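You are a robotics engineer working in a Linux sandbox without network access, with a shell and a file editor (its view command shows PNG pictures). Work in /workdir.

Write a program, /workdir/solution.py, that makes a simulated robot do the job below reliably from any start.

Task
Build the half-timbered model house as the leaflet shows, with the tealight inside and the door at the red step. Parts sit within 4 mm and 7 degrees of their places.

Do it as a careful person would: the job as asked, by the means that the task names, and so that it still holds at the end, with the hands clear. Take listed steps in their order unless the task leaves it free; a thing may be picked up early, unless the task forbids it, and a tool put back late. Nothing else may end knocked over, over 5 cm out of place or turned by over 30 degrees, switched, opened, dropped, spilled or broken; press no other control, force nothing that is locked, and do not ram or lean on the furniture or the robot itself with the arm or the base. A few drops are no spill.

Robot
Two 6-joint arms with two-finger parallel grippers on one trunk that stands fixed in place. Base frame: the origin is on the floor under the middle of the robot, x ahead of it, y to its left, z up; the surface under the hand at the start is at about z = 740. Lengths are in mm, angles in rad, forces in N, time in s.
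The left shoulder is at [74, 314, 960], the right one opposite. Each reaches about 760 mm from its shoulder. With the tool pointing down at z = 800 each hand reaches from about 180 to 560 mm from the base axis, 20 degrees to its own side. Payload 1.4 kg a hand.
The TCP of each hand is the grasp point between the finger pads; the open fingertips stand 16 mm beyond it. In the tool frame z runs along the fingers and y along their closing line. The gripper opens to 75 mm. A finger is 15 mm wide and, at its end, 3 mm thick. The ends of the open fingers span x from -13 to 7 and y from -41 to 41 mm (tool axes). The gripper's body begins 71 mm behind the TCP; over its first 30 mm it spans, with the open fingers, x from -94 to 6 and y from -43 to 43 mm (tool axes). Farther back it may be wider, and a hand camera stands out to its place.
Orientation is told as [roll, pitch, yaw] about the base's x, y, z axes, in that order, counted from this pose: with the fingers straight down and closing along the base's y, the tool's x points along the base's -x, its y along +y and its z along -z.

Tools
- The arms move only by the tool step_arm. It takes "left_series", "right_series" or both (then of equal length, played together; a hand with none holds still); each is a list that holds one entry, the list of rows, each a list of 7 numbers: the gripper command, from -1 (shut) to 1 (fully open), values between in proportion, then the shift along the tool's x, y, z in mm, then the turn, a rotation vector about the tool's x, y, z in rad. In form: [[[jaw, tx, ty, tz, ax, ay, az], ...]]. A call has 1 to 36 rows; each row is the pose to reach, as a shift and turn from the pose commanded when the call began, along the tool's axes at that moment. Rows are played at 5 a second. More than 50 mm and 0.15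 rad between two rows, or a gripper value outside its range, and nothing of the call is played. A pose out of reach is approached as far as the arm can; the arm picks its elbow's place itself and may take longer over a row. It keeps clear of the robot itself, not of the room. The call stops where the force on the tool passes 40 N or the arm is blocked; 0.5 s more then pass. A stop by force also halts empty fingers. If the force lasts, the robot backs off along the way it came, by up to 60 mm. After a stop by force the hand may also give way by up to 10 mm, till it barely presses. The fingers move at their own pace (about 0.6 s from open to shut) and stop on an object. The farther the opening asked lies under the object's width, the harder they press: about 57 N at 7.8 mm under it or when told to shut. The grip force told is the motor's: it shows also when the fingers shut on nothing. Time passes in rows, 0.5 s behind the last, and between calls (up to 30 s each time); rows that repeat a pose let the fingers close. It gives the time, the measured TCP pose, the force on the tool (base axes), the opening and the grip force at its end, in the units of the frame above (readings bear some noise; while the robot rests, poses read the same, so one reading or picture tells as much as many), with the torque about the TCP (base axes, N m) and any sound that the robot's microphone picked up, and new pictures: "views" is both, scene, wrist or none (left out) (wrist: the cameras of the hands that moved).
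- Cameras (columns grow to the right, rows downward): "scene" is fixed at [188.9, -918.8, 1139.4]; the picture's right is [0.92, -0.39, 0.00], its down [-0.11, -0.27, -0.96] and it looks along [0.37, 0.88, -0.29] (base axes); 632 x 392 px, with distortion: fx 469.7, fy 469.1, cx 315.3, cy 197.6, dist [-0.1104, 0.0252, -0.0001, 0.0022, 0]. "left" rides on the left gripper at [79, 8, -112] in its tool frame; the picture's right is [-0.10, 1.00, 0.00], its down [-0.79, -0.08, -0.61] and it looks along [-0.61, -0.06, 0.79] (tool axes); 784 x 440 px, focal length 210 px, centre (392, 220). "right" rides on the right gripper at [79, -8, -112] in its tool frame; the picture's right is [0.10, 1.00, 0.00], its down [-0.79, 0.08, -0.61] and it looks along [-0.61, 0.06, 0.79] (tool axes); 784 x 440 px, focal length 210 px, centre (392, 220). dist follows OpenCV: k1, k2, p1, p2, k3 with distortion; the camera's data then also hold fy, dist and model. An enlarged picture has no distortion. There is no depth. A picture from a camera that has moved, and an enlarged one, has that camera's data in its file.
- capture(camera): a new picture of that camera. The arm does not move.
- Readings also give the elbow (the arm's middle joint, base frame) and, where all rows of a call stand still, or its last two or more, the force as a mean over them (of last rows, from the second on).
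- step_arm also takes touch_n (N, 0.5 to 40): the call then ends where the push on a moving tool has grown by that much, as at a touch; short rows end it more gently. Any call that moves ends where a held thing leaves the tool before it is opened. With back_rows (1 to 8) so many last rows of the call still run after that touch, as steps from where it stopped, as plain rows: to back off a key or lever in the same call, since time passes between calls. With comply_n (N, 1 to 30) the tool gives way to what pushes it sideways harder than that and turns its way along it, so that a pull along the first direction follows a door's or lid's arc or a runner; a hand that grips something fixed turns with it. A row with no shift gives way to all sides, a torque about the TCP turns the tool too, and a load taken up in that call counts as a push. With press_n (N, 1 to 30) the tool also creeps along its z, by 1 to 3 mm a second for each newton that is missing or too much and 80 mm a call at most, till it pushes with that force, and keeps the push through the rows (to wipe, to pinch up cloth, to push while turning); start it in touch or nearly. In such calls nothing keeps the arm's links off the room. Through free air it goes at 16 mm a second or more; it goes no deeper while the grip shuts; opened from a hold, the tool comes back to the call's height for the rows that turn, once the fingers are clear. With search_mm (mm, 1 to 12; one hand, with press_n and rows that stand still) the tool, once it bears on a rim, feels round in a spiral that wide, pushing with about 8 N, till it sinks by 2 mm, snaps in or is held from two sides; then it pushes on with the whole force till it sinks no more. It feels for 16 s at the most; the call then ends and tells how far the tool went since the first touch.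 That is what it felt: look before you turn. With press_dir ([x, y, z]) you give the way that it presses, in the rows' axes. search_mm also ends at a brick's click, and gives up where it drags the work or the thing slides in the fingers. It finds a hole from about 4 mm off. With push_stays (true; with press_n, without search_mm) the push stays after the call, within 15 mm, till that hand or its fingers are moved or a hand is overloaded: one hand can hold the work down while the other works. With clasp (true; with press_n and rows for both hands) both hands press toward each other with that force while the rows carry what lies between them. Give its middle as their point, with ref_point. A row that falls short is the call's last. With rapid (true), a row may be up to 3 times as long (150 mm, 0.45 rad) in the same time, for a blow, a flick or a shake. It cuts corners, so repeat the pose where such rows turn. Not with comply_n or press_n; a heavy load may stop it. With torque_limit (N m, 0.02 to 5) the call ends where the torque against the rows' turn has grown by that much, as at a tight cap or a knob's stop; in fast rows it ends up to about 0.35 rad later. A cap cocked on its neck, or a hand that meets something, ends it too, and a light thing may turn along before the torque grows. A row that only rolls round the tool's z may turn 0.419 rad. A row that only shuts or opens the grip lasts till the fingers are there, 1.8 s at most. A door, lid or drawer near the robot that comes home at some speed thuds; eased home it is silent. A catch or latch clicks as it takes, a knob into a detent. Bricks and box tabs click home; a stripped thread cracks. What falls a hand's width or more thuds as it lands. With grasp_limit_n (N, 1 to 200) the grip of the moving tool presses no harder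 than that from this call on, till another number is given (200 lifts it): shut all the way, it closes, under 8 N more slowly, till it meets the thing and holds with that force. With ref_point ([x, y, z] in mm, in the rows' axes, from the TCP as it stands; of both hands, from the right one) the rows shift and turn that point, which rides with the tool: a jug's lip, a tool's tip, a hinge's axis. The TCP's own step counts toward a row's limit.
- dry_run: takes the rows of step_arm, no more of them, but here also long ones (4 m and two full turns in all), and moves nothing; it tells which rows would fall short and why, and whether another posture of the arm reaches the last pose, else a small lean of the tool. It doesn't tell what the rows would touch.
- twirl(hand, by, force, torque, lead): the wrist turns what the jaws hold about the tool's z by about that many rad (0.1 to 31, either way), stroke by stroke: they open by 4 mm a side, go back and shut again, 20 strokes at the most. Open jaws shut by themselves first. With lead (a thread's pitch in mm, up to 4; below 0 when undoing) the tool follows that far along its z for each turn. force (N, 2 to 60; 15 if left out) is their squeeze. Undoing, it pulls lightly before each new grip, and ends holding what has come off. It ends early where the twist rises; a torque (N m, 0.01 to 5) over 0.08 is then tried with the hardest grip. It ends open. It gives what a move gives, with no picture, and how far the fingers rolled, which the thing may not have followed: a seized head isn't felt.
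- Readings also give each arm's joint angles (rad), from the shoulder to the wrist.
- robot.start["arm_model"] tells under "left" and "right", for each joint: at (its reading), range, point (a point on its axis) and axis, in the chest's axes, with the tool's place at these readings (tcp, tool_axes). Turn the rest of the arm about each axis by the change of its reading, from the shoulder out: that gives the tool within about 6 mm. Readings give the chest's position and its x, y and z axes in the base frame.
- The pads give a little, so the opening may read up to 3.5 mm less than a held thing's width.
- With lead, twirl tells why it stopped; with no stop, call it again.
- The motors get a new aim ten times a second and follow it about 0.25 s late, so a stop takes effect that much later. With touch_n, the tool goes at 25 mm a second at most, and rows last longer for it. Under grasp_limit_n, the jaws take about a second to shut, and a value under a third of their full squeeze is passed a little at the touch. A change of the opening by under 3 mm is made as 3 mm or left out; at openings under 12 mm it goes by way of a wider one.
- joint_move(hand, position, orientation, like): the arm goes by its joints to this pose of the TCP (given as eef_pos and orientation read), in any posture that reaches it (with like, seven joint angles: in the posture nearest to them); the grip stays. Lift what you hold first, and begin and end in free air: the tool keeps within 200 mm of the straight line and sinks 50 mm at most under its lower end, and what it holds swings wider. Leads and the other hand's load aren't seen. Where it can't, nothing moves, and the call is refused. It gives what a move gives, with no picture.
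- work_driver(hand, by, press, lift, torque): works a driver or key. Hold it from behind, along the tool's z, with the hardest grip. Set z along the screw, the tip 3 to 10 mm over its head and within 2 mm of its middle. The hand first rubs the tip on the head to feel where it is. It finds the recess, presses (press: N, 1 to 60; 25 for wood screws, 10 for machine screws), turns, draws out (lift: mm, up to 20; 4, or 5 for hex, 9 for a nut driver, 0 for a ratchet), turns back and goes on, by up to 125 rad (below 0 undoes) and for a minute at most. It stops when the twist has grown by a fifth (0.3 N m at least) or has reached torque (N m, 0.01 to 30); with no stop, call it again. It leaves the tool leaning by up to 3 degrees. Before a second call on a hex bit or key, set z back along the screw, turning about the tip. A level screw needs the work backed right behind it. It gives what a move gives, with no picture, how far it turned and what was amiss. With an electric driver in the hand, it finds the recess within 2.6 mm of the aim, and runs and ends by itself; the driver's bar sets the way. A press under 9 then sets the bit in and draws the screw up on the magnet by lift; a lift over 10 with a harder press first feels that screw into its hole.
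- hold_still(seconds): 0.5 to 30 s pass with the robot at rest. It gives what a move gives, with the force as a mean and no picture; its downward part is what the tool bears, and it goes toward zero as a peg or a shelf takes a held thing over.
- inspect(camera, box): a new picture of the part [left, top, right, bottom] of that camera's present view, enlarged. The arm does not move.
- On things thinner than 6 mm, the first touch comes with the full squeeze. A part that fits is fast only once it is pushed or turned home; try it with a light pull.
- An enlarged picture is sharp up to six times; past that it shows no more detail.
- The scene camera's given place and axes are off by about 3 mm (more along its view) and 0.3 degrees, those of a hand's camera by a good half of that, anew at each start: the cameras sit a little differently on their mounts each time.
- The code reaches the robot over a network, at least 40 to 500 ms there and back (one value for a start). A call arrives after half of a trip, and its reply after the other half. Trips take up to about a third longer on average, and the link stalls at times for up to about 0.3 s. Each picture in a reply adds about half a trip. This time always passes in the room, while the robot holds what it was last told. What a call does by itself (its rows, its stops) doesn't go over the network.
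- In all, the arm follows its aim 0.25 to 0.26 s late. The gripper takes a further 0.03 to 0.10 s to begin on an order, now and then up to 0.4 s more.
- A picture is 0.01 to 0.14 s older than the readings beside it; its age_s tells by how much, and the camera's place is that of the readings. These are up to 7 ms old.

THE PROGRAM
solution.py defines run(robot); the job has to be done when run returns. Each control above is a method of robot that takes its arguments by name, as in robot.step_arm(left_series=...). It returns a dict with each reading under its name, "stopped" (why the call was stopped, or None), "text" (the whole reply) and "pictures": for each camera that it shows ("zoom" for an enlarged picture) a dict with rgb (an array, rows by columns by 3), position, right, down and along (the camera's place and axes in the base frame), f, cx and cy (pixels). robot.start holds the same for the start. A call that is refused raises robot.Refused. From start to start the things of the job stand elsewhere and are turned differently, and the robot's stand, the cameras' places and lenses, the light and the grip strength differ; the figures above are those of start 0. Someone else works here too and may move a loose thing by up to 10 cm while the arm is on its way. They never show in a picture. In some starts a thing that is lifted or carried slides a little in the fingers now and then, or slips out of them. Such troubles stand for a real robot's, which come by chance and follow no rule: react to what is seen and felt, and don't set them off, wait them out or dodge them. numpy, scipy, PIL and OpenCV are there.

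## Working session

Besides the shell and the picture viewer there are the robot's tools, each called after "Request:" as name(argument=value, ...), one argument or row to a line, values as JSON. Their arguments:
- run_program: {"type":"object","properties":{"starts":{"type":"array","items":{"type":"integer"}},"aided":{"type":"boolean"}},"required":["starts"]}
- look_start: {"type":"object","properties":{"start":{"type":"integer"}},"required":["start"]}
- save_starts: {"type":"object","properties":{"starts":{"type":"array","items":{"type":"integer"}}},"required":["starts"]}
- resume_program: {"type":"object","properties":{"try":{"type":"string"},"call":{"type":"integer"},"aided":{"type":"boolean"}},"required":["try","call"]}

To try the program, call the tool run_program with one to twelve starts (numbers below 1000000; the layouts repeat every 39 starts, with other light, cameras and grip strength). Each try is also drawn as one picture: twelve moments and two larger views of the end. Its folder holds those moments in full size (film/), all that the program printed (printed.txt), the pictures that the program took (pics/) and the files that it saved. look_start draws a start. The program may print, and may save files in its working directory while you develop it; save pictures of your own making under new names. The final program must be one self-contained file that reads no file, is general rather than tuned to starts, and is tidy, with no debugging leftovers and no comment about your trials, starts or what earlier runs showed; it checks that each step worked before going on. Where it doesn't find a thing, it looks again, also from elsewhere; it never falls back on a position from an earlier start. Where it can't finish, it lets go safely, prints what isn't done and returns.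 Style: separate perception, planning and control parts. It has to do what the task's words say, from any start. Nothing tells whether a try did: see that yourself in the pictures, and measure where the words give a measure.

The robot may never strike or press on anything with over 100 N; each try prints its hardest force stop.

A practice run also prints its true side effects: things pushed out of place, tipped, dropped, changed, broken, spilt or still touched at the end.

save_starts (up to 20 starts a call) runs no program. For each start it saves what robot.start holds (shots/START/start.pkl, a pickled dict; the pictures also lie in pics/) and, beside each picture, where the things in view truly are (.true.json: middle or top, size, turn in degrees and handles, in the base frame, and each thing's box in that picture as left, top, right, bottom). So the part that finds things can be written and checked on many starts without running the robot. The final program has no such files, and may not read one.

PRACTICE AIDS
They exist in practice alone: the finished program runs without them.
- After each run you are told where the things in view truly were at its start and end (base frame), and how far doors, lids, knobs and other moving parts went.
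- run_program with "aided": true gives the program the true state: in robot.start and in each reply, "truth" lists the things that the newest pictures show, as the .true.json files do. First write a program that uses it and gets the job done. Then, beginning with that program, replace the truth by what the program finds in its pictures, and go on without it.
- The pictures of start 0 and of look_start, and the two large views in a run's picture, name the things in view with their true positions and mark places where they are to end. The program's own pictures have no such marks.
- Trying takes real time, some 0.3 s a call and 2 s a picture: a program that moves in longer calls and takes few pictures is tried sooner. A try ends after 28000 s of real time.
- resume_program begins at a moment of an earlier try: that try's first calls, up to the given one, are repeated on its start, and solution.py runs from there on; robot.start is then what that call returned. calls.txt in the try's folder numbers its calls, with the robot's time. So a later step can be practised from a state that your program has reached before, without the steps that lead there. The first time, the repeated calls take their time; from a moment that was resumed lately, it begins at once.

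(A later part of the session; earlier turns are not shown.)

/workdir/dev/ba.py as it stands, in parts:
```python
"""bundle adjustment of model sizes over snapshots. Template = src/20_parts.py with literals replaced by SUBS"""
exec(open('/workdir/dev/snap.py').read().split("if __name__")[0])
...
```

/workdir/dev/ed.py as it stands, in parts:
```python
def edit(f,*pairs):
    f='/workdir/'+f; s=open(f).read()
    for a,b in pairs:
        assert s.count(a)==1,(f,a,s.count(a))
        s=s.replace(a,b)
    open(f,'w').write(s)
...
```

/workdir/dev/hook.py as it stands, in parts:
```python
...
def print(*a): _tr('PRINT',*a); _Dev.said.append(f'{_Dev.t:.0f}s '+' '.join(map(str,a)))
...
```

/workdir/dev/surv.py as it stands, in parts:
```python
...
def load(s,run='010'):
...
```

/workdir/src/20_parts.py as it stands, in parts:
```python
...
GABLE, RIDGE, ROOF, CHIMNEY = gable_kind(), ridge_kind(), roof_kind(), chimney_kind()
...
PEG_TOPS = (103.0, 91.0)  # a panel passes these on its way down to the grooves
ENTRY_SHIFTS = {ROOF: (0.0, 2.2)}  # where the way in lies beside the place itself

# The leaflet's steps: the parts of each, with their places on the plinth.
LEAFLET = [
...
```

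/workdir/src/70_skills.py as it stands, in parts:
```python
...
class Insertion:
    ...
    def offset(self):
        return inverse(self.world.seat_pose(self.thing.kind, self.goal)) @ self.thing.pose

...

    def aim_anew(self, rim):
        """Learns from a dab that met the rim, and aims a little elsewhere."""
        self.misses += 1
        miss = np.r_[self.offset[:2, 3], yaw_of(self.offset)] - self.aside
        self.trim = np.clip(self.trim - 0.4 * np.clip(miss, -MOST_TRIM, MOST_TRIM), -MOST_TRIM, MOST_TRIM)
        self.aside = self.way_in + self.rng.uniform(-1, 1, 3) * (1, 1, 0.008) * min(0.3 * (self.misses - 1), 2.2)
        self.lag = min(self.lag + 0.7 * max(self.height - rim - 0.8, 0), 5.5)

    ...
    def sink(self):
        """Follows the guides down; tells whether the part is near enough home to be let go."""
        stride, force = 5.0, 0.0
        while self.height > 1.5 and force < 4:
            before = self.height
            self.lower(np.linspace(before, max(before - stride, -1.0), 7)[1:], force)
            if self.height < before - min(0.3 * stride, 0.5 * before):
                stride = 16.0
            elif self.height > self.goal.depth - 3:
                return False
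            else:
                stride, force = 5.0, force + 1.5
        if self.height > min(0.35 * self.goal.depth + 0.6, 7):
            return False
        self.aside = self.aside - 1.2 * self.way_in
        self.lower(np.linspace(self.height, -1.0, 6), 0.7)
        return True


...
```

```bash
cd /workdir; cat dev/hook.py dev/seg.sh; grep -n "roof" runs/018_start44/trace.txt | cut -c1-160 | head -80
```

```text
# ---------------- development only: logging ----------------
import pickle as _pickle, time as _time, traceback as _tb, os as _os, builtins as _bi
class _P(_pickle.Pickler):
    def persistent_id(s,o): return o.name if isinstance(o,Kind) else '#'+o.__name__ if isinstance(o,type) and o.__module__==Kind.__module__ else None
class _Dev: t=0.0; n=0; pics=0; calls=[]; builder=None; out=None; snap=True; truth=None; said=[]
def _tr(*a):
    _Dev.out.write(f'{_Dev.t:6.1f} c{_Dev.n:<4d}'+' '.join(str(x) for x in a)+'\n'); _Dev.out.flush()
def print(*a): _tr('PRINT',*a); _Dev.said.append(f'{_Dev.t:.0f}s '+' '.join(map(str,a)))
def _v(x,d=1): return '['+' '.join(f'{a:.{d}f}' for a in x)+']'
def _tw(T): t=pose_twist(T); return _v(t[:3])+_v(t[3:]/DEG)
def _f(p): return '(%.0f,%.0f,%.0f y%.0f)'%(*p[:3,3],yaw_of(p)/DEG)
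class _Proxy:
    def __init__(s,r): s._r=r; s.start=r.start; s.Refused=r.Refused
    def __getattr__(s,name):
        def call(**k):
            try: r=getattr(s._r,name)(**k)
            except s.Refused as e: _tr('REFUSED',name,e); raise
            _Dev.n+=1; _Dev.t=r.get('time_s',_Dev.t)
            if r.get('truth'): _Dev.truth=r['truth']
            if r.get('stopped'): _tr('STOPPED',r['stopped'])
            snd=[l for l in r.get('text','').split('\n') if 'sound' in l.lower() or 'heard' in l.lower()]
            if snd: _tr('SOUND',snd)
            if name=='inspect': _Dev.last=r['pictures']['zoom']
            _Dev.calls.append(dict(n=_Dev.n,name=name,args=k,reply={a:b for a,b in r.items() if a!='pictures'}))
            return r
        return call
def _wrap(cls,name,before=None,after=None):
    f=getattr(cls,name)
    def g(*a,**k):
        if before: before(*a,**k)
        r=f(*a,**k)
        if after: after(r,*a,**k)
        return r
    setattr(cls,name,g)
def _snap(v,c,box):
    _Dev.pics+=1
    if _Dev.snap:
        _os.makedirs('snap',exist_ok=True); d=dict(_Dev.last); d['rgb']=cv2.imencode('.png',d['rgb'],[cv2.IMWRITE_PNG_COMPRESSION,1])[1]
        with open(f'snap/{_Dev.n:04d}.pkl','wb') as f: _P(f).dump((c.world,c.hand.name,d,_Dev.truth))
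    _tr('  view',c.hand.name,f'zoom {v.picture.f/210:.1f}')
_wrap(Camera,'view',after=_snap)
_wrap(Arm,'send',after=lambda r,a,*x,**k:_Dev.calls[-1].update(side=a.hand.name,command=joints_for(a.command,a.hand.side),read=a.hand.read_joints,true=a.hand.joints,sag=a.support))
def _fit(fit,s,v,t,cov=None):
    if _Dev.job.planner.ground is not None:
        _tr(f'    fit {t.kind.name} q{fit.quality:.2f} n{fit.count}',_tw(inverse(t.pose)@v.hand.camera.pose@fit.place),'' if cov is None else 'wide')
_wrap(Sight,'fit',after=_fit)
_wrap(Arm,'settle',after=lambda r,a,tool,point=(0,0,0),*x,**k:_tr('  settle miss',_v(apply(a.hand.pose,point)-apply(tool,point)),_v(rot_log(a.hand.pose[:3,:3]@tool[:3,:3].T)/DEG),'sag',_v(a.support)))
def _pressed(r,a,tools,force,point=(0,0,0)):
    rep=_Dev.calls[-1]['reply']; _Dev.calls[-1]['press']=force
    if not _Dev.job.crew.held(a.hand): _tr('  push',_v(force[-1]),'miss',_v(apply(a.hand.pose,point)-apply(tools[-1],point)),_v(rot_log(a.hand.pose[:3,:3]@tools[-1][:3,:3].T)/DEG,0),'F',rep[a.hand.name+'_force'])
_wrap(Arm,'press',after=_pressed)
_wrap(Insertion,'lower',after=lambda r,i,h,f=0:_tr('  press',len(h),f'to {h[-1]:.1f} f{f}',_tw(i.offset),'aim',_v(i.aside[:2]),_v(i.trim[:2]),'w',i.arm.hand.opening))
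_wrap(Arm,'set_jaw',after=lambda r,a,o,**k:_tr('  jaw',f'{o:.0f} ->',a.hand.opening,'grip',_Dev.calls[-1]['reply'].get(a.hand.name+'_grasp_force')))
_wrap(Arm,'glide',after=lambda r,a,*t,**k:_tr('  glide miss',_v(a.hand.pose[:3,3]-t[-1][:3,3]),'w',a.hand.opening))
_wrap(Arm,'travel',after=lambda r,a,c,*x,**k:_tr('  travel',a.hand.name,len(c),_v(a.hand.pose[:3,3],0),'w',a.hand.opening))
_wrap(Room,'route',after=lambda r,*a:r[1]>0 and _tr('  ROUTE DIP %.0f'%r[1]))
_wrap(Job,'__init__',after=lambda r,b,robot:setattr(_Dev,'job',b))
def _dump(name):
    j=_Dev.job; g=j.planner.ground; o,g.outlooks=g.outlooks,None
    with open(name,'wb') as f: _P(f).dump((j.world,g))
    g.outlooks=o
def _surveyed(r,b):
    _tr('SURVEY',*[t.kind.name[:6]+_f(t.pose) for t in b.world.things if t.support is None]); _dump('world.pkl')
_wrap(Lookout,'survey',after=_surveyed)
_wrap(Lookout,'search',before=lambda l,t,*a:_tr('SEARCH',t.kind.name,_f(t.pose)),after=lambda r,l,t,*a:_tr('FOUND',t.kind.name,_f(t.pose),'up',_v(t.pose[2,:3])))
def _sh(b,s): _Dev.meant=s.thing.pose@s.path[-1]; _tr('SHOVE',s.thing.kind.name,s.hand.name,_f(s.thing.pose),'->',_f(_Dev.meant),f'lean {np.arccos(-s.tools[0][2,2])/DEG:.0f}')
_wrap(Builder,'shove',before=_sh,after=lambda r,b,s:_tr('SHOVED',_f(s.thing.pose),'off',_v((s.thing.pose-_Dev.meant)[:2,3],0),'%.0f'%(yaw_of(inverse(_Dev.meant)@s.thing.pose)/DEG)))
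_wrap(Builder,'take',before=lambda b,t,k:_tr('TAKE',t.kind.name,k.hand.name,_f(t.pose),f'cost {k.cost:.1f} lean {np.arccos(-(t.pose@k.station)[2,2])/DEG:.0f} slack {gap(k.grip,k.station)[1]/DEG:.0f}','grip',_v(apply(k.grip,(0,0,PAD))),f'cpu {_time.process_time():.0f}'))
_wrap(Builder,'set_down',before=lambda b,t,s:_tr('SET',t.kind.name,_f(s.goal.pose),f'cost {s.cost:.1f} lean {np.arccos(-(s.goal.pose@inverse(t.place))[2,2])/DEG:.0f}','' if s.goal.final else 'REST'),after=lambda r,b,t,s:_tr('DONE',t.kind.name,_tw(inverse(s.goal.pose)@t.pose)))
_wrap(Lookout,'sight_work',after=lambda r,b,h,t,g,*a:_tr('  work',_tw(inverse(b.world.seat_pose(t.kind,g))@t.pose),'seat',_v((inverse(g.pose)@b.world.seat_pose(t.kind,g))[:2,3]),'sd',_v(np.sqrt(np.diag(b.world.doubt(t,g.support)))*[1,1,1,57,57,57],2)))
def _state(j,*a):
    """the state before each move, for resume_program"""
    _os.makedirs('state',exist_ok=True); g=j.planner.ground; g.outlooks=None
    arms={h.name:{k:v for k,v in vars(a).items() if k not in('robot','world','hand')} for h,a in j.crew.arms.items()}
    cams={h.name:(c.mount,c.full.f,c.full.centre,c.full.size) for h,c in j.crew.cameras.items()}
    with open(f'state/{_Dev.n:04d}.pkl','wb') as f: _P(f).dump((j.world,None if _Dev.ground_saved else g,j.planner.waiting,arms,cams))
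    _Dev.ground_saved=True
_Dev.ground_saved=False
_wrap(Job,'attempt',before=_state)
_run=run
def run(robot):
    _Dev.out=open('trace.txt','w')
    try: _run(_Proxy(robot))
    except Exception: _tr(_tb.format_exc()); _Dev.said.append(_tb.format_exc()[-400:])
    finally:
        _pickle.dump(_Dev.calls,open('calls.pkl','wb'))
        _tr('END'); _bi.print(f'built {sum(t.built for t in _Dev.job.world.things)} t {_Dev.t:.0f} pics {_Dev.pics} cpu {_time.process_time():.0f}',' | '.join(_Dev.said).replace('Setback: the ','')[-330:])
#!/bin/bash
# dev/seg.sh RUN_start from to [pattern to drop]
awk -v a=$2 -v b=$3 '{n=substr($2,2)+0; if(n>=a&&n<=b)print}' /workdir/runs/$1/trace.txt | grep -v -E "${4:-view|fit }" | cut -c8-150 | sed -E 's/ +/ /g;s/-0\.0/0.0/g'
9:  13.1 c10  SURVEY plinth(356,11,740 y72) panel (491,258,740 y-92) post r(323,424,740 y-12) timber(342,-254,740 y166) roof h(609,-220,745 y-84) roof h(627,286
1363:1237.5 c605 TAKE roof half right (598,-226,745 y-84) cost 0.2 lean 20 slack 0 grip [0.0 -4.7 16.5] cpu 171
1366:1244.5 c607     fit roof half q0.89 n728 [2.7 -3.9 -1.4][-0.4 -0.3 -0.2] 
1367:1244.5 c607     fit roof half q0.89 n729 [2.7 -3.9 -1.4][-0.4 -0.3 -0.2] wide
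1370:1247.2 c609     fit roof half q0.90 n707 [0.3 -0.5 0.1][-0.1 -0.1 -0.0] 
1371:1247.2 c609     fit roof half q0.90 n707 [0.3 -0.5 0.1][-0.1 -0.1 -0.0] wide
1375:1253.8 c612 SET roof half (332,-25,899 y10) cost 0.9 lean 65 
1383:1261.5 c615     fit roof half q0.88 n615 [-0.1 -0.5 0.3][-0.3 -0.1 0.2] 
1384:1261.5 c615     fit roof half q0.88 n615 [-0.1 -0.5 0.3][-0.3 -0.1 0.1] wide
1389:1261.5 c616     fit roof half q0.71 n376 [-0.1 0.8 0.7][-0.1 0.2 0.1] 
1397:1267.5 c618     fit roof half q0.89 n620 [-0.1 -0.1 -0.1][-0.1 -0.1 0.0] 
1398:1267.5 c618     fit roof half q0.89 n619 [-0.1 -0.2 -0.1][-0.1 -0.1 0.0] wide
1403:1267.5 c619     fit roof half q0.82 n318 [-0.1 -0.1 0.3][-0.2 -0.0 -0.1] 
1419:1290.5 c630     fit roof half q0.83 n200 [3.1 2.8 3.0][-0.6 -2.2 -1.5] 
1420:1290.5 c630     fit roof half q0.85 n209 [5.3 0.8 3.1][-0.5 -2.4 -1.1] wide
1421:1290.5 c630 PRINT Setback: the roof half stands 4.3 mm and 2 degrees off.
1422:1290.5 c630 TAKE roof half right (335,-23,902 y7) cost 0.3 lean 24 slack 0 grip [0.0 -4.7 16.5] cpu 179
1428:1299.8 c633     fit roof half q0.71 n572 [2.6 -1.5 2.0][1.1 -0.4 1.5] 
1433:1303.4 c635     fit roof half q0.75 n524 [0.3 0.2 -0.4][-0.0 -1.0 -0.1] 
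1437:1313.2 c639 SET roof half (332,-25,899 y9) cost 0.2 lean 25 
1445:1317.6 c642     fit roof half q0.72 n480 [-0.1 0.2 0.6][0.3 -0.2 0.2] 
1446:1317.6 c642     fit roof half q0.72 n479 [-0.1 0.2 0.6][0.3 -0.2 0.2] wide
1451:1317.6 c643     fit roof half q0.84 n317 [0.3 1.2 0.4][-0.6 0.4 0.2] 
1459:1323.6 c645     fit roof half q0.72 n496 [-0.1 -0.3 0.4][-0.1 0.0 0.0] 
1460:1323.6 c645     fit roof half q0.72 n493 [-0.1 -0.3 0.5][-0.1 0.0 0.0] wide
1465:1323.6 c646     fit roof half q0.74 n265 [-0.1 -0.3 0.3][-0.1 -0.0 0.1] 
1476:1339.7 c654     fit roof half q0.72 n584 [0.6 0.8 0.7][1.1 -0.1 -0.1] 
1477:1339.7 c654     fit roof half q0.73 n585 [0.6 0.9 0.5][1.2 -0.2 -0.0] wide
1480:1339.7 c654     fit roof half q0.92 n95 [0.3 -0.5 -0.2][-0.9 -0.2 0.0] 
1481:1339.7 c654     fit roof half q0.95 n93 [1.0 -1.6 -0.1][-1.0 -0.2 -0.1] wide
1482:1339.7 c654 DONE roof half [0.7 1.3 -0.6][0.5 -0.1 0.1]
1483:1339.7 c654 TAKE roof half left (624,276,745 y-95) cost 0.4 lean 20 slack 0 grip [0.0 -4.7 16.5] cpu 188
1487:1351.3 c657     fit roof half q0.87 n726 [-3.9 -4.1 -2.2][-0.6 0.4 -0.2] 
1488:1351.3 c657     fit roof half q0.87 n725 [-3.9 -4.1 -2.2][-0.6 0.4 -0.2] wide
1491:1354.3 c659     fit roof half q0.87 n708 [0.4 -0.6 -0.3][-0.2 0.1 -0.1] 
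1492:1354.3 c659     fit roof half q0.87 n707 [0.4 -0.6 -0.3][-0.2 0.2 -0.1] wide
1496:1363.7 c663 SET roof half (320,54,899 y-170) cost 0.9 lean 65 
1504:1370.1 c666     fit roof half q0.86 n604 [-0.1 -1.3 0.0][-0.6 0.5 -0.1] 
1505:1370.1 c666     fit roof half q0.86 n602 [-0.1 -1.3 0.0][-0.6 0.5 -0.1] wide
1510:1370.1 c667     fit roof half q0.83 n565 [-0.3 0.9 0.8][0.0 -0.4 -0.1] 
1518:1375.8 c669     fit roof half q0.86 n608 [0.1 -0.3 -0.0][-0.1 0.1 -0.0] 
1519:1375.8 c669     fit roof half q0.86 n610 [0.1 -0.3 -0.0][-0.1 0.1 -0.0] wide
1524:1375.8 c670     fit roof half q0.86 n361 [0.1 -0.6 0.4][0.0 0.0 -0.1] 
1536:1393.8 c679     fit roof half q0.59 n643 [2.1 1.8 2.2][0.6 1.3 -0.7] 
1537:1393.8 c679     fit roof half q0.85 n656 [-5.8 1.6 2.7][0.5 1.9 -0.2] wide
1540:1393.8 c679     fit roof half q0.94 n140 [0.3 -0.0 -0.3][-0.4 0.3 0.0] 
1541:1393.8 c679     fit roof half q0.93 n144 [0.4 0.1 -0.2][-0.6 0.3 -0.2] wide
1542:1393.8 c679 PRINT Setback: the roof half stands 6.4 mm and 2 degrees off.
1543:1393.8 c679 TAKE roof half left (325,56,902 y-169) cost 0.2 lean 35 slack 0 grip [0.0 -4.7 16.5] cpu 195
1549:1402.0 c682     fit roof half q0.69 n625 [-0.0 0.5 -0.7][0.7 0.1 0.4] 
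1554:1405.5 c684     fit roof half q0.73 n606 [0.2 -0.6 1.2][-0.0 -0.6 -0.2] 
1558:1413.3 c687 SET roof half (320,52,899 y-170) cost 0.2 lean 35 
1566:1417.3 c690     fit roof half q0.78 n558 [-0.2 -1.7 1.9][-0.4 0.6 -0.3] 
1567:1417.3 c690     fit roof half q0.78 n557 [-0.2 -1.7 1.9][-0.4 0.6 -0.3] wide
1572:1417.3 c691     fit roof half q0.82 n579 [0.2 0.9 0.0][-0.3 0.2 0.1] 
1580:1423.1 c693     fit roof half q0.70 n585 [0.1 -0.6 1.4][0.0 -0.2 -0.1] 
1581:1423.1 c693     fit roof half q0.70 n584 [0.1 -0.6 1.5][0.0 -0.2 -0.1] wide
1586:1423.1 c694     fit roof half q0.81 n461 [0.3 -0.6 0.0][-0.2 0.2 -0.1] 
1597:1439.2 c702     fit roof half q0.71 n616 [-0.5 1.3 -0.0][1.3 0.4 0.1] 
1598:1439.2 c702     fit roof half q0.71 n616 [-0.5 1.3 -0.1][1.4 0.4 0.1] wide
1601:1439.2 c702     fit roof half q0.91 n185 [-0.1 -0.6 0.1][-0.7 -0.3 -0.2] 
1602:1439.2 c702     fit roof half q0.91 n178 [-0.3 -1.1 0.2][-0.8 -0.3 -0.2] wide
1603:1439.2 c702 DONE roof half [-0.6 0.8 0.4][0.8 0.2 -0.0]
```

```bash
cd /workdir; dev/seg.sh 018_start44 617 630; dev/seg.sh 018_start44 644 654;  dev/seg.sh 018_start44 668 679; for s in 40 48 50 51; do echo "== $s"; awk '/SET roof/{p=1} /TAKE/{p=0} p' runs/018_start$s/trace.txt | grep -E "SET|press|DONE|PRINT" | cut -c8-150 | sed -E 's/ +/ /g;s/-0\.0/0.0/g'; done
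```

```text
c617 settle miss [0.2 0.3 1.0] [0.3 -0.2 0.2] sag [-0.2 -0.1 0.4]
c619 work [0.0 3.5 12.7][0.2 0.2 0.4] seat [0.3 0.5] sd [0.14 0.19 0.16 0.09 0.08 0.10]
c620 press 13 to 3.7 f0 [3.6 6.4 4.2][0.5 -0.6 0.7] aim [0.0 2.2] [0.0 0.0] w 25.2
c621 press 6 to -0.8 f0.0 [3.7 7.6 2.7][0.8 -1.0 1.0] aim [0.0 2.2] [0.0 0.0] w 25.2
c622 press 6 to -1.0 f0.0 [4.4 7.0 2.4][0.9 -1.0 1.2] aim [0.0 2.2] [0.0 0.0] w 25.2
c623 press 6 to -1.0 f1.5 [4.8 7.3 1.8][0.9 -1.2 1.4] aim [0.0 2.2] [0.0 0.0] w 25.2
c624 press 6 to -1.0 f3.0 [4.2 7.1 1.3][0.7 -1.2 1.5] aim [0.0 2.2] [0.0 0.0] w 25.2
c625 press 6 to -1.0 f0.7 [4.7 6.6 2.2][1.1 -1.1 1.5] aim [0.0 -0.4] [0.0 0.0] w 25.2
c627 jaw 44 -> 44.4 grip 0.0
c628 glide miss [-1.5 -0.4 1.7] w 44.4
c630 PRINT Setback: the roof half stands 4.3 mm and 2 degrees off.
c630 TAKE roof half right (335,-23,902 y7) cost 0.3 lean 24 slack 0 grip [0.0 -4.7 16.5] cpu 179
c644 settle miss [-0.3 -0.1 0.6] [-0.1 -0.1 -0.1] sag [-0.1 0.1 0.3]
c646 work [0.3 1.9 14.1][-0.2 0.0 -0.1] seat [0.1 0.5] sd [0.15 0.16 0.18 0.10 0.09 0.10]
c647 press 13 to 3.7 f0 [1.6 3.0 2.7][0.2 -0.2 0.2] aim [0.0 2.2] [0.0 0.0] w 25.2
c648 press 6 to -1.0 f0.0 [0.4 3.7 -0.8][0.0 -0.1 0.5] aim [0.0 2.2] [0.0 0.0] w 25.2
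c649 press 6 to -1.0 f0.7 [0.4 2.1 -0.8][0.1 -0.2 0.2] aim [0.0 -0.4] [0.0 0.0] w 25.2
c651 jaw 44 -> 44.4 grip 0.1
c652 glide miss [-1.2 0.5 0.5] w 44.4
c654 DONE roof half [0.7 1.3 -0.6][0.5 -0.1 0.1]
c654 TAKE roof half left (624,276,745 y-95) cost 0.4 lean 20 slack 0 grip [0.0 -4.7 16.5] cpu 188
c668 settle miss [3.2 -0.5 2.5] [-0.1 -0.7 0.1] sag [-0.2 0.1 0.3]
c670 work [-2.9 5.5 14.4][0.3 0.4 -0.5] seat [-0.2 -0.8] sd [0.14 0.21 0.18 0.08 0.08 0.10]
c671 press 13 to 3.7 f0 [-4.1 5.7 3.5][0.5 0.6 -0.4] aim [0.0 2.2] [0.0 0.0] w 25.2
c672 press 6 to -1.0 f0.0 [-4.8 7.0 1.8][0.9 1.0 -0.9] aim [0.0 2.2] [0.0 0.0] w 25.2
c673 press 6 to -1.0 f0.0 [-4.7 7.5 0.7][1.0 1.1 -1.0] aim [0.0 2.2] [0.0 0.0] w 25.2
c674 press 6 to -1.0 f0.7 [-4.6 6.9 0.7][1.1 1.0 -1.3] aim [0.0 -0.4] [0.0 0.0] w 25.2
c676 jaw 44 -> 44.4 grip 0.0
c677 glide miss [0.4 -0.8 1.0] w 44.4
c679 PRINT Setback: the roof half stands 6.4 mm and 2 degrees off.
c679 TAKE roof half left (325,56,902 y-169) cost 0.2 lean 35 slack 0 grip [0.0 -4.7 16.5] cpu 195
== 40
c610 SET roof half (349,38,900 y-10) cost 0.2 lean 55 
c617 press 13 to 3.7 f0 [-0.3 3.9 1.9][0.3 -0.2 0.1] aim [0.0 2.2] [0.0 0.0] w 25.3
c618 press 6 to -1.0 f0.0 [-0.4 5.3 -1.1][0.4 0.0 0.2] aim [0.0 2.2] [0.0 0.0] w 25.3
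c619 press 6 to -1.0 f0.7 [-0.9 5.7 -1.5][0.9 0.1 0.5] aim [0.0 -0.4] [0.0 0.0] w 25.3
c624 DONE roof half [-0.5 0.8 -0.4][0.5 0.0 -0.2]
c633 SET roof half (363,117,899 y170) cost 1.2 lean 65 
c641 press 13 to 3.7 f0 [0.3 4.0 5.7][0.2 0.5 0.4] aim [0.0 2.2] [0.0 0.0] w 25.3
c642 press 6 to 0.7 f0.0 [-1.1 4.1 4.6][0.3 0.4 1.2] aim [0.0 2.2] [0.0 0.0] w 25.3
c645 press 13 to 3.7 f0 [0.1 2.2 3.6][0.0 -0.1 -0.3] aim [0.0 2.2] [0.3 0.6] w 25.3
c646 press 6 to -1.0 f0.0 [2.1 3.6 0.1][0.6 0.2 0.0] aim [0.0 2.2] [0.3 0.6] w 25.3
c647 press 6 to -1.0 f0.7 [1.2 3.0 -0.2][0.4 0.1 0.5] aim [0.0 -0.4] [0.3 0.6] w 25.3
c652 DONE roof half [0.6 -0.2 0.3][0.2 0.3 0.3]
== 48
c522 SET roof half (399,170,900 y177) cost 0.1 lean 5 
c530 press 13 to 3.7 f0 [-1.7 2.3 3.1][-0.1 0.1 -0.1] aim [0.0 2.2] [0.0 0.0] w 25.3
c531 press 6 to -1.0 f0.0 [-0.7 2.4 -0.4][-0.1 0.0 -0.2] aim [0.0 2.2] [0.0 0.0] w 25.3
c532 press 6 to -1.0 f0.7 [-0.6 1.6 0.1][0.2 0.2 -0.3] aim [0.0 -0.4] [0.0 0.0] w 25.3
c537 DONE roof half [-2.3 0.9 -0.1][-0.2 -0.4 0.0]
c549 SET roof half (394,90,901 y-3) cost 0.4 lean 65 
c556 press 13 to 3.7 f0 [0.6 2.8 2.3][0.1 -0.1 -0.2] aim [0.0 2.2] [0.0 0.0] w 25.3
c557 press 6 to -1.0 f0.0 [0.2 4.6 -0.9][0.2 0.0 0.2] aim [0.0 2.2] [0.0 0.0] w 25.3
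c558 press 6 to -1.0 f0.7 [-0.5 5.3 -0.7][0.9 0.3 0.7] aim [0.0 -0.4] [0.0 0.0] w 25.3
c563 DONE roof half [2.7 -0.2 0.5][0.5 0.1 -0.2]
== 50
c894 SET roof half (288,37,900 y-70) cost 0.2 lean 5 
c902 press 13 to 3.7 f0 [-0.1 2.0 2.2][-0.1 0.2 -0.1] aim [0.0 2.2] [0.0 0.0] w 25.2
c903 press 6 to -1.0 f0.0 [0.2 2.7 0.0][-0.1 -0.1 0.0] aim [0.0 2.2] [0.0 0.0] w 25.2
c904 press 6 to -1.0 f0.7 [-0.2 2.0 -0.3][0.1 -0.2 0.1] aim [0.0 -0.4] [0.0 0.0] w 25.2
c909 DONE roof half [-0.7 1.0 -0.2][0.1 0.1 0.0]
c909 PRINT Setback: there is no way to build the roof half in.
c909 PRINT Setback: there is no way to build the roof half in.
c909 PRINT Setback: there is no way to build the roof half in.
c909 PRINT Setback: there is no way to build the roof half in.
c909 PRINT Setback: there is no way to build the roof half in.
c918 SET roof half (468,-135,745 y-9) cost 0.3 lean 40 REST
c925 DONE roof half [3.4 1.7 0.0][0.0 0.0 -0.2]
c933 SET roof half (363,64,900 y110) cost 0.2 lean 5 
c940 press 13 to 3.7 f0 [-1.5 1.1 5.7][-1.0 0.4 0.3] aim [0.0 2.2] [0.0 0.0] w 25.2
c941 press 6 to 0.7 f0.0 [-2.0 1.3 4.5][-1.1 0.9 0.0] aim [0.0 2.2] [0.0 0.0] w 25.2
c944 press 13 to 3.7 f0 [-2.1 2.3 5.5][-0.7 0.6 -0.6] aim [0.0 2.2] [0.4 0.9] w 25.2
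c945 press 6 to 0.5 f0.0 [-1.8 2.9 4.1][-0.6 1.0 -0.4] aim [0.0 2.2] [0.4 0.9] w 25.2
c946 press 6 to -0.9 f1.5 [-3.4 4.4 1.9][-0.1 1.2 -0.6] aim [0.0 2.2] [0.4 0.9] w 25.2
c947 press 6 to -1.0 f1.5 [-3.3 5.0 1.2][-0.1 1.2 -0.6] aim [0.0 2.2] [0.4 0.9] w 25.2
c948 press 6 to -1.0 f0.7 [-4.4 2.6 2.2][-0.6 1.3 -0.8] aim [0.0 -0.4] [0.4 0.9] w 25.2
c953 PRINT Setback: the roof half stands 5.5 mm and 2 degrees off.
c960 SET roof half (363,65,900 y110) cost 0.1 lean 15 
c967 press 13 to 3.7 f0 [-1.9 1.1 6.2][-0.7 0.6 0.0] aim [0.0 2.2] [0.0 0.0] w 25.2
c968 press 6 to 1.2 f0.0 [-2.5 1.9 4.6][-1.0 0.6 -0.3] aim [0.0 2.2] [0.0 0.0] w 25.2
c969 press 6 to -1.0 f0.0 [-2.8 1.9 3.9][-1.3 1.1 -0.1] aim [0.0 2.2] [0.0 0.0] w 25.2
c970 press 6 to -1.0 f1.5 [-3.2 2.2 3.4][-1.0 0.9 -0.3] aim [0.0 2.2] [0.0 0.0] w 25.2
c971 press 6 to -1.0 f3.0 [-3.5 3.2 2.1][-0.6 1.1 -0.5] aim [0.0 2.2] [0.0 0.0] w 25.2
c972 press 6 to -1.0 f0.7 [-3.8 1.4 3.7][-1.0 1.1 -0.3] aim [0.0 -0.4] [0.0 0.0] w 25.2
c977 PRINT Setback: the roof half stands 12.5 mm and 9 degrees off.
c984 SET roof half (363,65,900 y109) cost 0.1 lean 15 
c991 press 13 to 3.7 f0 [-0.3 1.8 2.4][-0.1 0.0 0.3] aim [0.0 2.2] [0.0 0.0] w 25.2
c992 press 6 to -1.0 f0.0 [-1.2 2.3 -0.5][-0.2 0.0 -0.1] aim [0.0 2.2] [0.0 0.0] w 25.2
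c993 press 6 to -1.0 f0.7 [-0.5 1.9 -0.2][-0.3 0.0 -0.2] aim [0.0 -0.4] [0.0 0.0] w 25.2
c998 DONE roof half [0.1 -0.4 0.5][0.0 -0.1 -0.3]
== 51
c706 SET roof half (316,-12,899 y1) cost 1.3 lean 75 
c714 press 13 to 3.7 f0 [-0.8 2.0 1.2][-0.1 0.0 -0.2] aim [0.0 2.2] [0.0 0.0] w 25.3
c715 press 6 to -1.0 f0.7 [-0.4 3.0 -0.8][0.6 0.0 0.5] aim [0.0 -0.4] [0.0 0.0] w 25.3
c720 DONE roof half [0.6 0.8 0.1][0.4 0.2 0.2]
c740 SET roof half (315,68,899 y-179) cost 1.0 lean 65 
c748 press 13 to 3.7 f0 [-0.3 2.3 1.2][0.1 -0.6 0.3] aim [0.0 2.2] [0.0 0.0] w 25.3
c749 press 6 to -1.0 f0.7 [-1.3 4.9 -0.6][1.1 -0.3 -0.1] aim [0.0 -0.4] [0.0 0.0] w 25.3
c754 DONE roof half [-2.7 0.5 0.3][0.1 -0.1 -0.3]
```

```bash
cd /workdir; ls runs/018_start48 runs/018_start48/film | head -40; python3 -c "
from PIL import Image
im=Image.open('runs/018_start48/film.png'); print(im.size)"; cat /tmp/pa.txt /tmp/pb.txt | wc -l
```

```text
runs/018_start48:
calls.pkl
calls.txt
film
film.png
pics
printed.txt
snap
solution.py
state
trace.txt
world.pkl

runs/018_start48/film:
00_0s.png
01_57s.png
02_79s.png
03_119s.png
04_175s.png
05_223s.png
06_317s.png
07_402s.png
08_559s.png
09_772s.png
10_856s.png
11_997s.png
(1280, 1000)
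6
```

View /workdir/runs/018_start48/film.png

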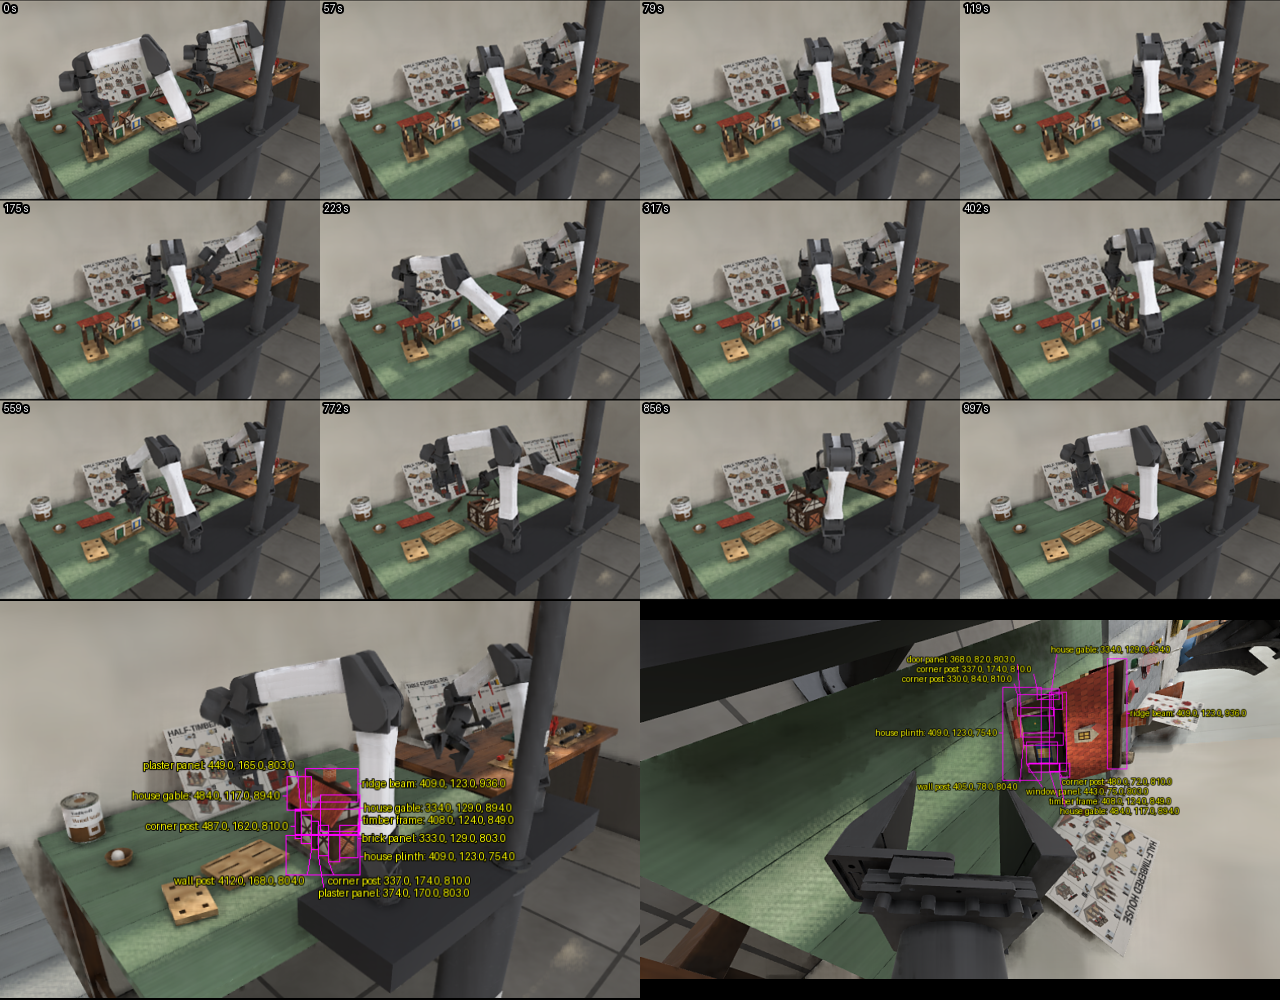

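```bash
cd /workdir; cat > /tmp/t.py <<'E'
import pickle,sys
for s in (40,44,48,50,51):
    C=pickle.load(open(f'runs/018_start{s}/calls.pkl','rb'))
    last={}
    for c in C:
        for t in c['reply'].get('truth') or []:
            n=t.get('name') or t.get('label')
            if any(k in n for k in('roof','chim','plinth','ridge','tea')):
                last.setdefault(n,[]).append((c['n'],t))
    print(s,len(C))
    for n,v in last.items(): print('  ',n,len(v),v[-1][0],{k:x for k,x in v[-1][1].items() if k not in('box','name')})
E
python3 /tmp/t.py | cut -c1-260
```

```text
40 676
   house plinth 676 676 {'centre': [358.0, 69.0, 754.0], 'size': [210.0, 150.0, 28.0], 'yaw': -12.0, 'tilt': 0, 'foot_top_z': [740.0, 768.0]}
   electric tealight 676 676 {'centre': [359.0, 68.0, 780.0], 'size': [38.0, 38.0, 33.0], 'yaw': -173.0, 'tilt': 0, 'foot_top_z': [764.0, 797.0]}
44 725
   house plinth 725 725 {'centre': [329.0, 15.0, 754.0], 'size': [210.0, 150.0, 28.0], 'yaw': 10.0, 'tilt': 0, 'foot_top_z': [740.0, 768.0]}
   electric tealight 725 725 {'centre': [329.0, 15.0, 780.0], 'size': [38.0, 38.0, 33.0], 'yaw': -144.0, 'tilt': 0, 'foot_top_z': [764.0, 797.0]}
48 591
   house plinth 591 591 {'centre': [409.0, 123.0, 754.0], 'size': [210.0, 150.0, 28.0], 'yaw': -4.0, 'tilt': 0, 'foot_top_z': [740.0, 768.0]}
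   electric tealight 591 591 {'centre': [409.0, 123.0, 780.0], 'size': [38.0, 38.0, 33.0], 'yaw': 126.0, 'tilt': 0, 'foot_top_z': [764.0, 797.0]}
50 1022
   house plinth 1022 1022 {'centre': [328.0, 58.0, 754.0], 'size': [210.0, 150.0, 28.0], 'yaw': 112.0, 'tilt': 0, 'foot_top_z': [740.0, 768.0]}
   electric tealight 1022 1022 {'centre': [328.0, 57.0, 780.0], 'size': [38.0, 38.0, 33.0], 'yaw': -14.0, 'tilt': 0, 'foot_top_z': [764.0, 797.0]}
51 780
   house plinth 780 780 {'centre': [319.0, 27.0, 754.0], 'size': [210.0, 150.0, 28.0], 'yaw': -180.0, 'tilt': 0, 'foot_top_z': [740.0, 768.0]}
   electric tealight 780 780 {'centre': [320.0, 27.0, 780.0], 'size': [38.0, 38.0, 33.0], 'yaw': 0.0, 'tilt': 0, 'foot_top_z': [764.0, 797.0]}
```

```bash
cd /workdir; python3 - <<'E'
exec(open('dev/ed.py').read())
edit('src/20_parts.py',("ENTRY_SHIFTS = {ROOF: (0.0, 2.2)}  # where the way in lies beside the place itself\n","ENTRY_SHIFTS = {ROOF: (0.0, 2.2)}  # where the way in lies beside the place itself\nSIDE_PLAY = {ROOF: 2.7}  # farther aside than this, a runner rides on a gable\n"))
edit('src/70_skills.py',("""        while self.height > 1.5 and force < 4:
            before""","""        while self.height > 1.5 and force < 4 and not self.is_astray():
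            before"""),("""        if self.height > min(0.35 * self.goal.depth + 0.6, 7):""","""        if self.height > min(0.35 * self.goal.depth + 0.6, 7) or self.is_astray():"""),
("""    def aim_anew(self, rim):""","""    def is_astray(self):
        return abs(self.offset[0, 3]) > SIDE_PLAY.get(self.thing.kind, np.inf)

    def aim_anew(self, rim):"""))
E
grep -n -E "PRINT|SET|TAKE" runs/018_start51/trace.txt | cut -c1-130 | grep -B3 -A3 PRINT | head -50
```

```text
147: 213.0 c105 TAKE tealight left (548,85,740 y-34) cost 0.3 lean 0 slack 0 grip [0.0 0.0 16.0] cpu 45
159: 237.7 c113 SET tealight (312,25,764 y-90) cost 1.1 lean 0 
332: 330.9 c166 PRINT Setback: the tealight doesn't go into its place.
333: 330.9 c166 SET tealight (463,35,740 y-74) cost 0.1 lean 0 REST
343: 344.0 c173 TAKE tealight left (463,35,740 y-74) cost 0.1 lean 0 slack 0 grip [0.0 0.0 16.0] cpu 62
355: 357.1 c180 SET tealight (313,28,764 y151) cost 1.1 lean 0 
--
809: 747.5 c377 SET plaster panel (351,-16,764 y1) cost 0.2 lean 19 
901: 808.4 c411 TAKE brick panel left (489,312,744 y-92) cost 0.3 lean 20 slack 0 grip [0.0 0.0 62.0] cpu 113
915: 824.6 c418 SET brick panel (238,28,765 y91) cost 0.1 lean 20 
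1093: 941.4 c479 PRINT Setback: the brick panel doesn't go into its place.
1094: 941.4 c479 SET brick panel (237,27,765 y91) cost 0.1 lean 24 
1157: 989.4 c505 TAKE brick panel left (485,201,743 y-93) cost 0.3 lean 20 slack 0 grip [0.0 0.0 62.0] cpu 141
1172:1008.8 c513 SET brick panel (388,30,764 y-89) cost 0.1 lean 20 
--
1614:1375.0 c698 TAKE roof half right (633,-211,745 y-89) cost 0.8 lean 30 slack 0 grip [0.0 -4.7 19.0] cpu 194
1627:1394.4 c706 SET roof half (316,-12,899 y1) cost 1.3 lean 75 
1672:1420.3 c720 TAKE roof half left (639,321,745 y-97) cost 6.1 lean 20 slack 45 grip [0.0 -4.7 16.5] cpu 202
1686:1444.1 c730 PRINT Setback: the roof half isn't where it was.
1694:1444.1 c732 TAKE roof half left (597,299,745 y-115) cost 0.2 lean 20 slack 0 grip [0.0 -4.7 16.5] cpu 203
1706:1462.1 c740 SET roof half (315,68,899 y-179) cost 1.0 lean 65 
1751:1488.2 c754 TAKE chimney right (680,-387,740 y154) cost 0.7 lean 40 slack 0 grip [0.0 0.0 31.0] cpu 211
1764:1510.8 c763 SET chimney (315,27,945 y-89) cost 0.2 lean 40 
1808:1548.0 c780 PRINT The house is built.
```

```bash
cd /workdir; dev/seg.sh 018_start51 113 187 'view|fit ' | cut -c1-100 | sed 's/ sd .*//' ; python3 - <<'E'
import pickle
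C=pickle.load(open('runs/018_start51/calls.pkl','rb'))
for c in C[117:166:4]:
    T={t['name']:t for t in c['reply'].get('truth') or []}
    if 'electric tealight' in T: print(c['n'],c['name'],T['electric tealight']['centre'],T['electric tealight']['tilt'],T.get('house plinth',{}).get('centre'))
E
```

```text
c113 glide miss [0.1 0.1 -1.8] w 36.8
c113 SET tealight (312,25,764 y-90) cost 1.1 lean 0 
c114 travel left 3 [312 26 810] w 36.8
c116 work [1.3 -2.5 24.1][-0.3 -0.1 0.4] seat [0.0 0.0]
c117 settle miss [-0.4 0.1 0.1] [0.1 0.1 0.2] sag [0.0 0.0 0.4]
c119 work [1.3 -0.4 9.7][0.2 0.0 0.0] seat [0.0 0.0]
c120 press 13 to -0.8 f0 [0.5 -0.7 2.0][-0.3 0.1 -0.2] aim [0.0 0.0] [0.0 0.0] w 36.8
c122 work [1.1 -0.4 2.3][-0.2 0.1 -0.3] seat [0.0 0.0]
c123 press 13 to -0.8 f0 [0.7 0.1 2.1][-0.2 -0.4 0.1] aim [0.0 0.0] [-0.4 0.1] w 36.8
c125 work [1.5 0.4 2.3][-0.2 -0.4 0.2] seat [0.0 0.0]
c126 press 13 to -0.8 f0 [0.2 -0.1 2.3][-0.1 -0.2 0.1] aim [0.3 -0.3] [-1.1 0.0] w 36.8
c128 work [0.8 0.3 2.5][-0.1 0.0 0.1] seat [0.0 0.0]
c129 press 13 to -0.8 f0 [0.6 -0.1 2.2][-0.1 -0.4 0.0] aim [0.3 0.5] [-1.3 -0.2] w 36.8
c131 work [1.4 0.1 2.4][-0.2 -0.5 0.0] seat [0.0 0.0]
c132 press 13 to -0.8 f0 [-0.8 -1.0 2.4][0.0 -0.4 0.1] aim [-0.7 -0.3] [-1.7 -0.1] w 36.8
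c134 work [-0.8 -0.5 2.5][0.1 -0.2 0.2] seat [0.0 0.0]
c135 press 13 to -0.8 f0 [-1.8 -1.0 2.4][-0.2 -0.5 0.0] aim [-0.8 -0.6] [-1.7 0.0] w 36.8
c137 work [-0.6 -1.4 2.7][-0.4 -0.5 0.0] seat [0.0 0.0]
c138 press 13 to -0.8 f0 [-0.6 1.5 2.5][-0.1 -0.5 0.7] aim [-0.3 1.0] [-1.7 0.3] w 36.8
c140 work [0.2 1.0 2.5][-0.1 -0.3 0.6] seat [0.0 0.0]
c141 press 13 to -0.8 f0 [-0.1 0.9 2.2][-0.1 -0.4 -0.1] aim [0.4 0.4] [-2.0 0.3] w 36.8
c143 work [-0.1 1.4 2.7][0.1 -0.1 0.0] seat [0.0 0.0]
c144 press 13 to -0.8 f0 [-2.0 0.6 2.4][-0.2 -0.3 -0.8] aim [-1.5 0.9] [-1.8 -0.1] w 36.8
c146 work [-1.4 0.9 2.6][-0.2 -0.3 -0.7] seat [0.0 0.0]
c147 press 13 to -0.8 f0 [-1.5 -0.2 2.5][0.1 -0.4 0.4] aim [-0.9 -1.2] [-1.8 -0.1] w 36.8
c149 work [-1.6 0.6 2.5][0.1 -0.3 0.6] seat [0.0 0.0]
c150 press 13 to -0.8 f0 [0.9 0.4 2.3][-0.2 0.0 0.9] aim [2.1 1.1] [-1.5 -0.8] w 36.8
c152 work [1.2 0.9 2.6][-0.2 0.1 1.0] seat [0.0 0.0]
c153 press 13 to -0.8 f0 [-1.2 0.6 2.3][-0.2 -0.3 -0.2] aim [-1.1 1.6] [-1.2 -0.8] w 36.8
c155 work [-0.3 0.4 2.6][-0.2 -0.3 -0.3] seat [0.0 0.0]
c156 press 13 to -0.8 f0 [-1.0 -1.2 2.7][-0.2 -0.1 0.9] aim [0.2 -1.4] [-1.5 -0.3] w 36.8
c158 work [-1.1 -0.4 2.7][0.0 0.2 1.0] seat [0.0 0.0]
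c159 press 13 to -0.8 f0 [-1.9 -1.4 2.6][0.1 -0.4 -0.5] aim [-1.8 -1.8] [-1.0 -0.7] w 36.8
c161 work [-0.6 -1.4 2.6][0.0 -0.4 -0.5] seat [0.0 0.0]
c162 press 13 to -0.8 f0 [0.0 -0.2 2.8][-0.3 -0.4 0.7] aim [0.5 0.6] [-1.4 -0.9] w 36.8
c164 work [1.0 -0.6 2.5][-0.2 -0.2 0.7] seat [0.0 0.0]
c165 press 13 to -0.8 f0 [-1.0 -1.9 2.2][0.0 -0.6 -0.5] aim [-2.0 -1.1] [-1.6 -0.4] w 36.8
c166 glide miss [1.6 0.3 0.1] w 36.8
c166 PRINT Setback: the tealight doesn't go into its place.
c166 SET tealight (463,35,740 y-74) cost 0.1 lean 0 REST
c167 travel left 3 [465 34 782] w 36.8
c168 work [2.4 0.7 20.5][0.7 0.0 0.1] seat [0.0 0.0]
c169 settle miss [-0.6 -0.3 0.8] [-0.1 0.1 -0.1] sag [0.0 0.0 0.3]
c172 jaw 55 -> 55.0 grip 0.1
c173 glide miss [-1.0 0.3 -3.3] w 55.0
c173 DONE tealight [0.1 -0.4 0.0][0.0 0.0 -0.1]
c173 TAKE tealight left (463,35,740 y-74) cost 0.1 lean 0 slack 0 grip [0.0 0.0 16.0] cpu 62
c174 travel left 2 [465 34 798] w 61.9
c176 glide miss [-0.6 0.9 2.3] w 61.9
c178 settle miss [-1.3 0.7 -0.2] [0.2 0.4 0.0] sag [0.0 0.0 0.3]
c179 jaw 0 -> 36.8 grip 8.9
c180 glide miss [0.2 -0.7 -2.0] w 36.8
c180 SET tealight (313,28,764 y151) cost 1.1 lean 0 
c181 travel left 3 [314 29 812] w 36.8
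c182 travel right 2 [444 -129 934] w 74.8
c184 work [-0.2 -1.2 23.9][0.9 -0.5 0.4] seat [0.0 0.0]
c185 settle miss [1.8 -0.5 0.1] [-0.1 0.0 0.1] sag [0.0 0.0 0.3]
c187 work [-1.2 -0.4 9.0][0.0 0.3 0.2] seat [0.0 0.0]
118 inspect [319.0, 25.0, 790.0] 0 [319.0, 27.0, 754.0]
122 inspect [319.0, 25.0, 783.0] 1 [319.0, 27.0, 754.0]
126 step_arm [319.0, 26.0, 783.0] 0 [319.0, 27.0, 754.0]
130 inspect [319.0, 25.0, 783.0] 1 [319.0, 27.0, 754.0]
134 inspect [319.0, 27.0, 783.0] 0 [319.0, 27.0, 754.0]
138 step_arm [320.0, 26.0, 783.0] 1 [319.0, 27.0, 754.0]
142 inspect [321.0, 27.0, 783.0] 0 [319.0, 27.0, 754.0]
146 inspect [320.0, 28.0, 783.0] 1 [319.0, 27.0, 754.0]
150 step_arm [320.0, 25.0, 783.0] 1 [319.0, 27.0, 754.0]
154 inspect [320.0, 27.0, 783.0] 1 [319.0, 27.0, 754.0]
158 inspect [319.0, 27.0, 783.0] 0 [319.0, 27.0, 754.0]
162 step_arm [319.0, 25.0, 783.0] 1 [319.0, 27.0, 754.0]
166 step_arm [321.0, 25.0, 806.0] 1 [319.0, 27.0, 754.0]
```

```bash
cd /workdir; grep -n "PAD\b" src/25_arm.py src/50_room.py src/10_geometry.py | head; sed -n 1,60p src/50_room.py; cat dev/state.py; ls runs/018_start51/snap | sed -n 40,60p | tr '\n' ' '
```

```text
src/25_arm.py:10:PAD = 8.0  # from the TCP to the middle of the part of the fingers that grips
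# ======================================================================
# Planning: keeping clear of things
# ======================================================================

TRAVEL_GAP = 15.0
SPARE_GAP = 22.0  # on top of that, where it costs no long detour
LINK_GAP = 55.0
NEAR = 10.0  # clearances beyond this are all as good
PILLAR = Shape([prism(circle(65, sides=8), -110, 130, HAND)])
HAND_BERTH = Shape([block(-135, 140, -85, 85, -180, 55, HAND)])  # what each arm leaves to the other
LINK_BERTH = Shape([prism(circle(88, sides=8), -88, 88, HAND)])
JOINT_WEIGHTS = np.array([450.0, 450.0, 350.0, 250.0, 200.0, 150.0])  # mm of travel for one rad


def raise_to_top(heights, shape, place):
    """Raises a height map to the top of a shape."""
    for solid in shape.solids:
        corners = apply(place, solid.corners)
        (i0, j0), (i1, j1) = cells_of(corners.min(0) - CELL), cells_of(corners.max(0) + CELL) + 1
        normals = solid.planes[:, :3] @ place[:3, :3].T
        offsets = solid.planes[:, 3] + normals @ place[:3, 3] + 0.55 * CELL * np.hypot(*normals[:, :2].T)
        rise = np.where(np.abs(normals[:, 2]) < 1e-6, 1e-6, normals[:, 2])
        levels = (offsets - MAP_POINTS[i0:i1, j0:j1] @ normals[:, :2].T) / rise
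        top = levels[..., rise > 0].min(-1, initial=corners[:, 2].max())
        bottom = levels[..., rise < 0].max(-1, initial=corners[:, 2].min())
        heights[i0:i1, j0:j1] = np.maximum(heights[i0:i1, j0:j1], np.where(top >= bottom, top, 0))


def probe_depth(probing, probed, places):
    """How near the edges of one shape, at these poses in another's frame, come to that other."""
    points = apply(places, probing.probes).reshape(-1, 3)
    points = points[((points > probed.low - NEAR) & (points < probed.high + NEAR)).all(1)]
    return probed.depths(points).min() if len(points) else NEAR


def clearance(movers, tools, bodies):
    """How near shapes that ride on the tool come to the bodies, over these poses of the tool."""
    least = NEAR
    for shape, inner in movers:
        places = tools @ inner
        corners = apply(places, shape.corners)
        low, high = corners.min((0, 1)) - NEAR, corners.max((0, 1)) + NEAR
        for body in bodies:
            if (body.low < high).all() and (body.high > low).all():
                within = body.back @ places
                least = min(least, probe_depth(shape, body.shape, within), probe_depth(body.shape, shape, inverse(within)))
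                if least < 0:
                    return least
    return least


def cover_of(movers):
    return np.vstack([apply(inner, shape.cover) for shape, inner in movers])


class Body:
    """A shape that stands still."""

    def __init__(self, shape, place):
        self.shape, self.place, self.back = shape, place, inverse(place)
exec(open('/workdir/dev/snap.py').read().split("if __name__")[0])
def state(d,n=None):
    """planner as it was before the step at call n (None: the last)"""
    fs=sorted(glob.glob(f'/workdir/{d}/state/*.pkl')); f=fs[-1] if n is None else f'/workdir/{d}/state/{n:04d}.pkl'
    W,_,waiting,arms,cams=U(open(f,'rb')).load(); G=U(open(f'/workdir/{d}/world.pkl','rb')).load()[1]
    PL=Planner(W); PL.ground=G; PL.waiting=waiting; return W,PL
def fp(p): return '(%.0f,%.0f,%.0f y%.0f)'%(*p[:3,3],yaw_of(p)/DEG)
def why(PL,t,goals):
    for tk in PL.takings(t):
        ok=np.flatnonzero(np.isfinite(tk.costs)); good=[k for k in ok[:80] if np.isfinite(tk.check(k).cost)]
        print(t.kind.name,fp(t.pose),tk.room.hand.name,'rough',len(ok),'approach',sum(np.isfinite(x.approach.cost) for x in tk.checked.values()),'good',[(int(k),round(tk.costs[k],1)) for k in good][:8])
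        for g in goals:
            S=Settings(tk.room,t.kind,g); ok=np.argwhere(np.isfinite(S.costs))[:80]; good=[(int(k),round(S.costs[u,k],1)) for u,k in ok if np.isfinite(S.check(u,k).cost)]
            print('   set',fp(g.pose),'rough',len(ok),'entry',sum(np.isfinite(x.entry.cost) for x in S.checked.values()),good[:8])
def goals_of(W,kind): return [Goal(W.things[0],pl,kind.depth,True) for st in LEAFLET for k,pl in st if k is kind]
0137.pkl 0139.pkl 0140.pkl 0142.pkl 0143.pkl 0145.pkl 0146.pkl 0148.pkl 0149.pkl 0151.pkl 0152.pkl 0154.pkl 0155.pkl 0157.pkl 0158.pkl 0160.pkl 0161.pkl 0163.pkl 0164.pkl 0168.pkl 0175.pkl 
```

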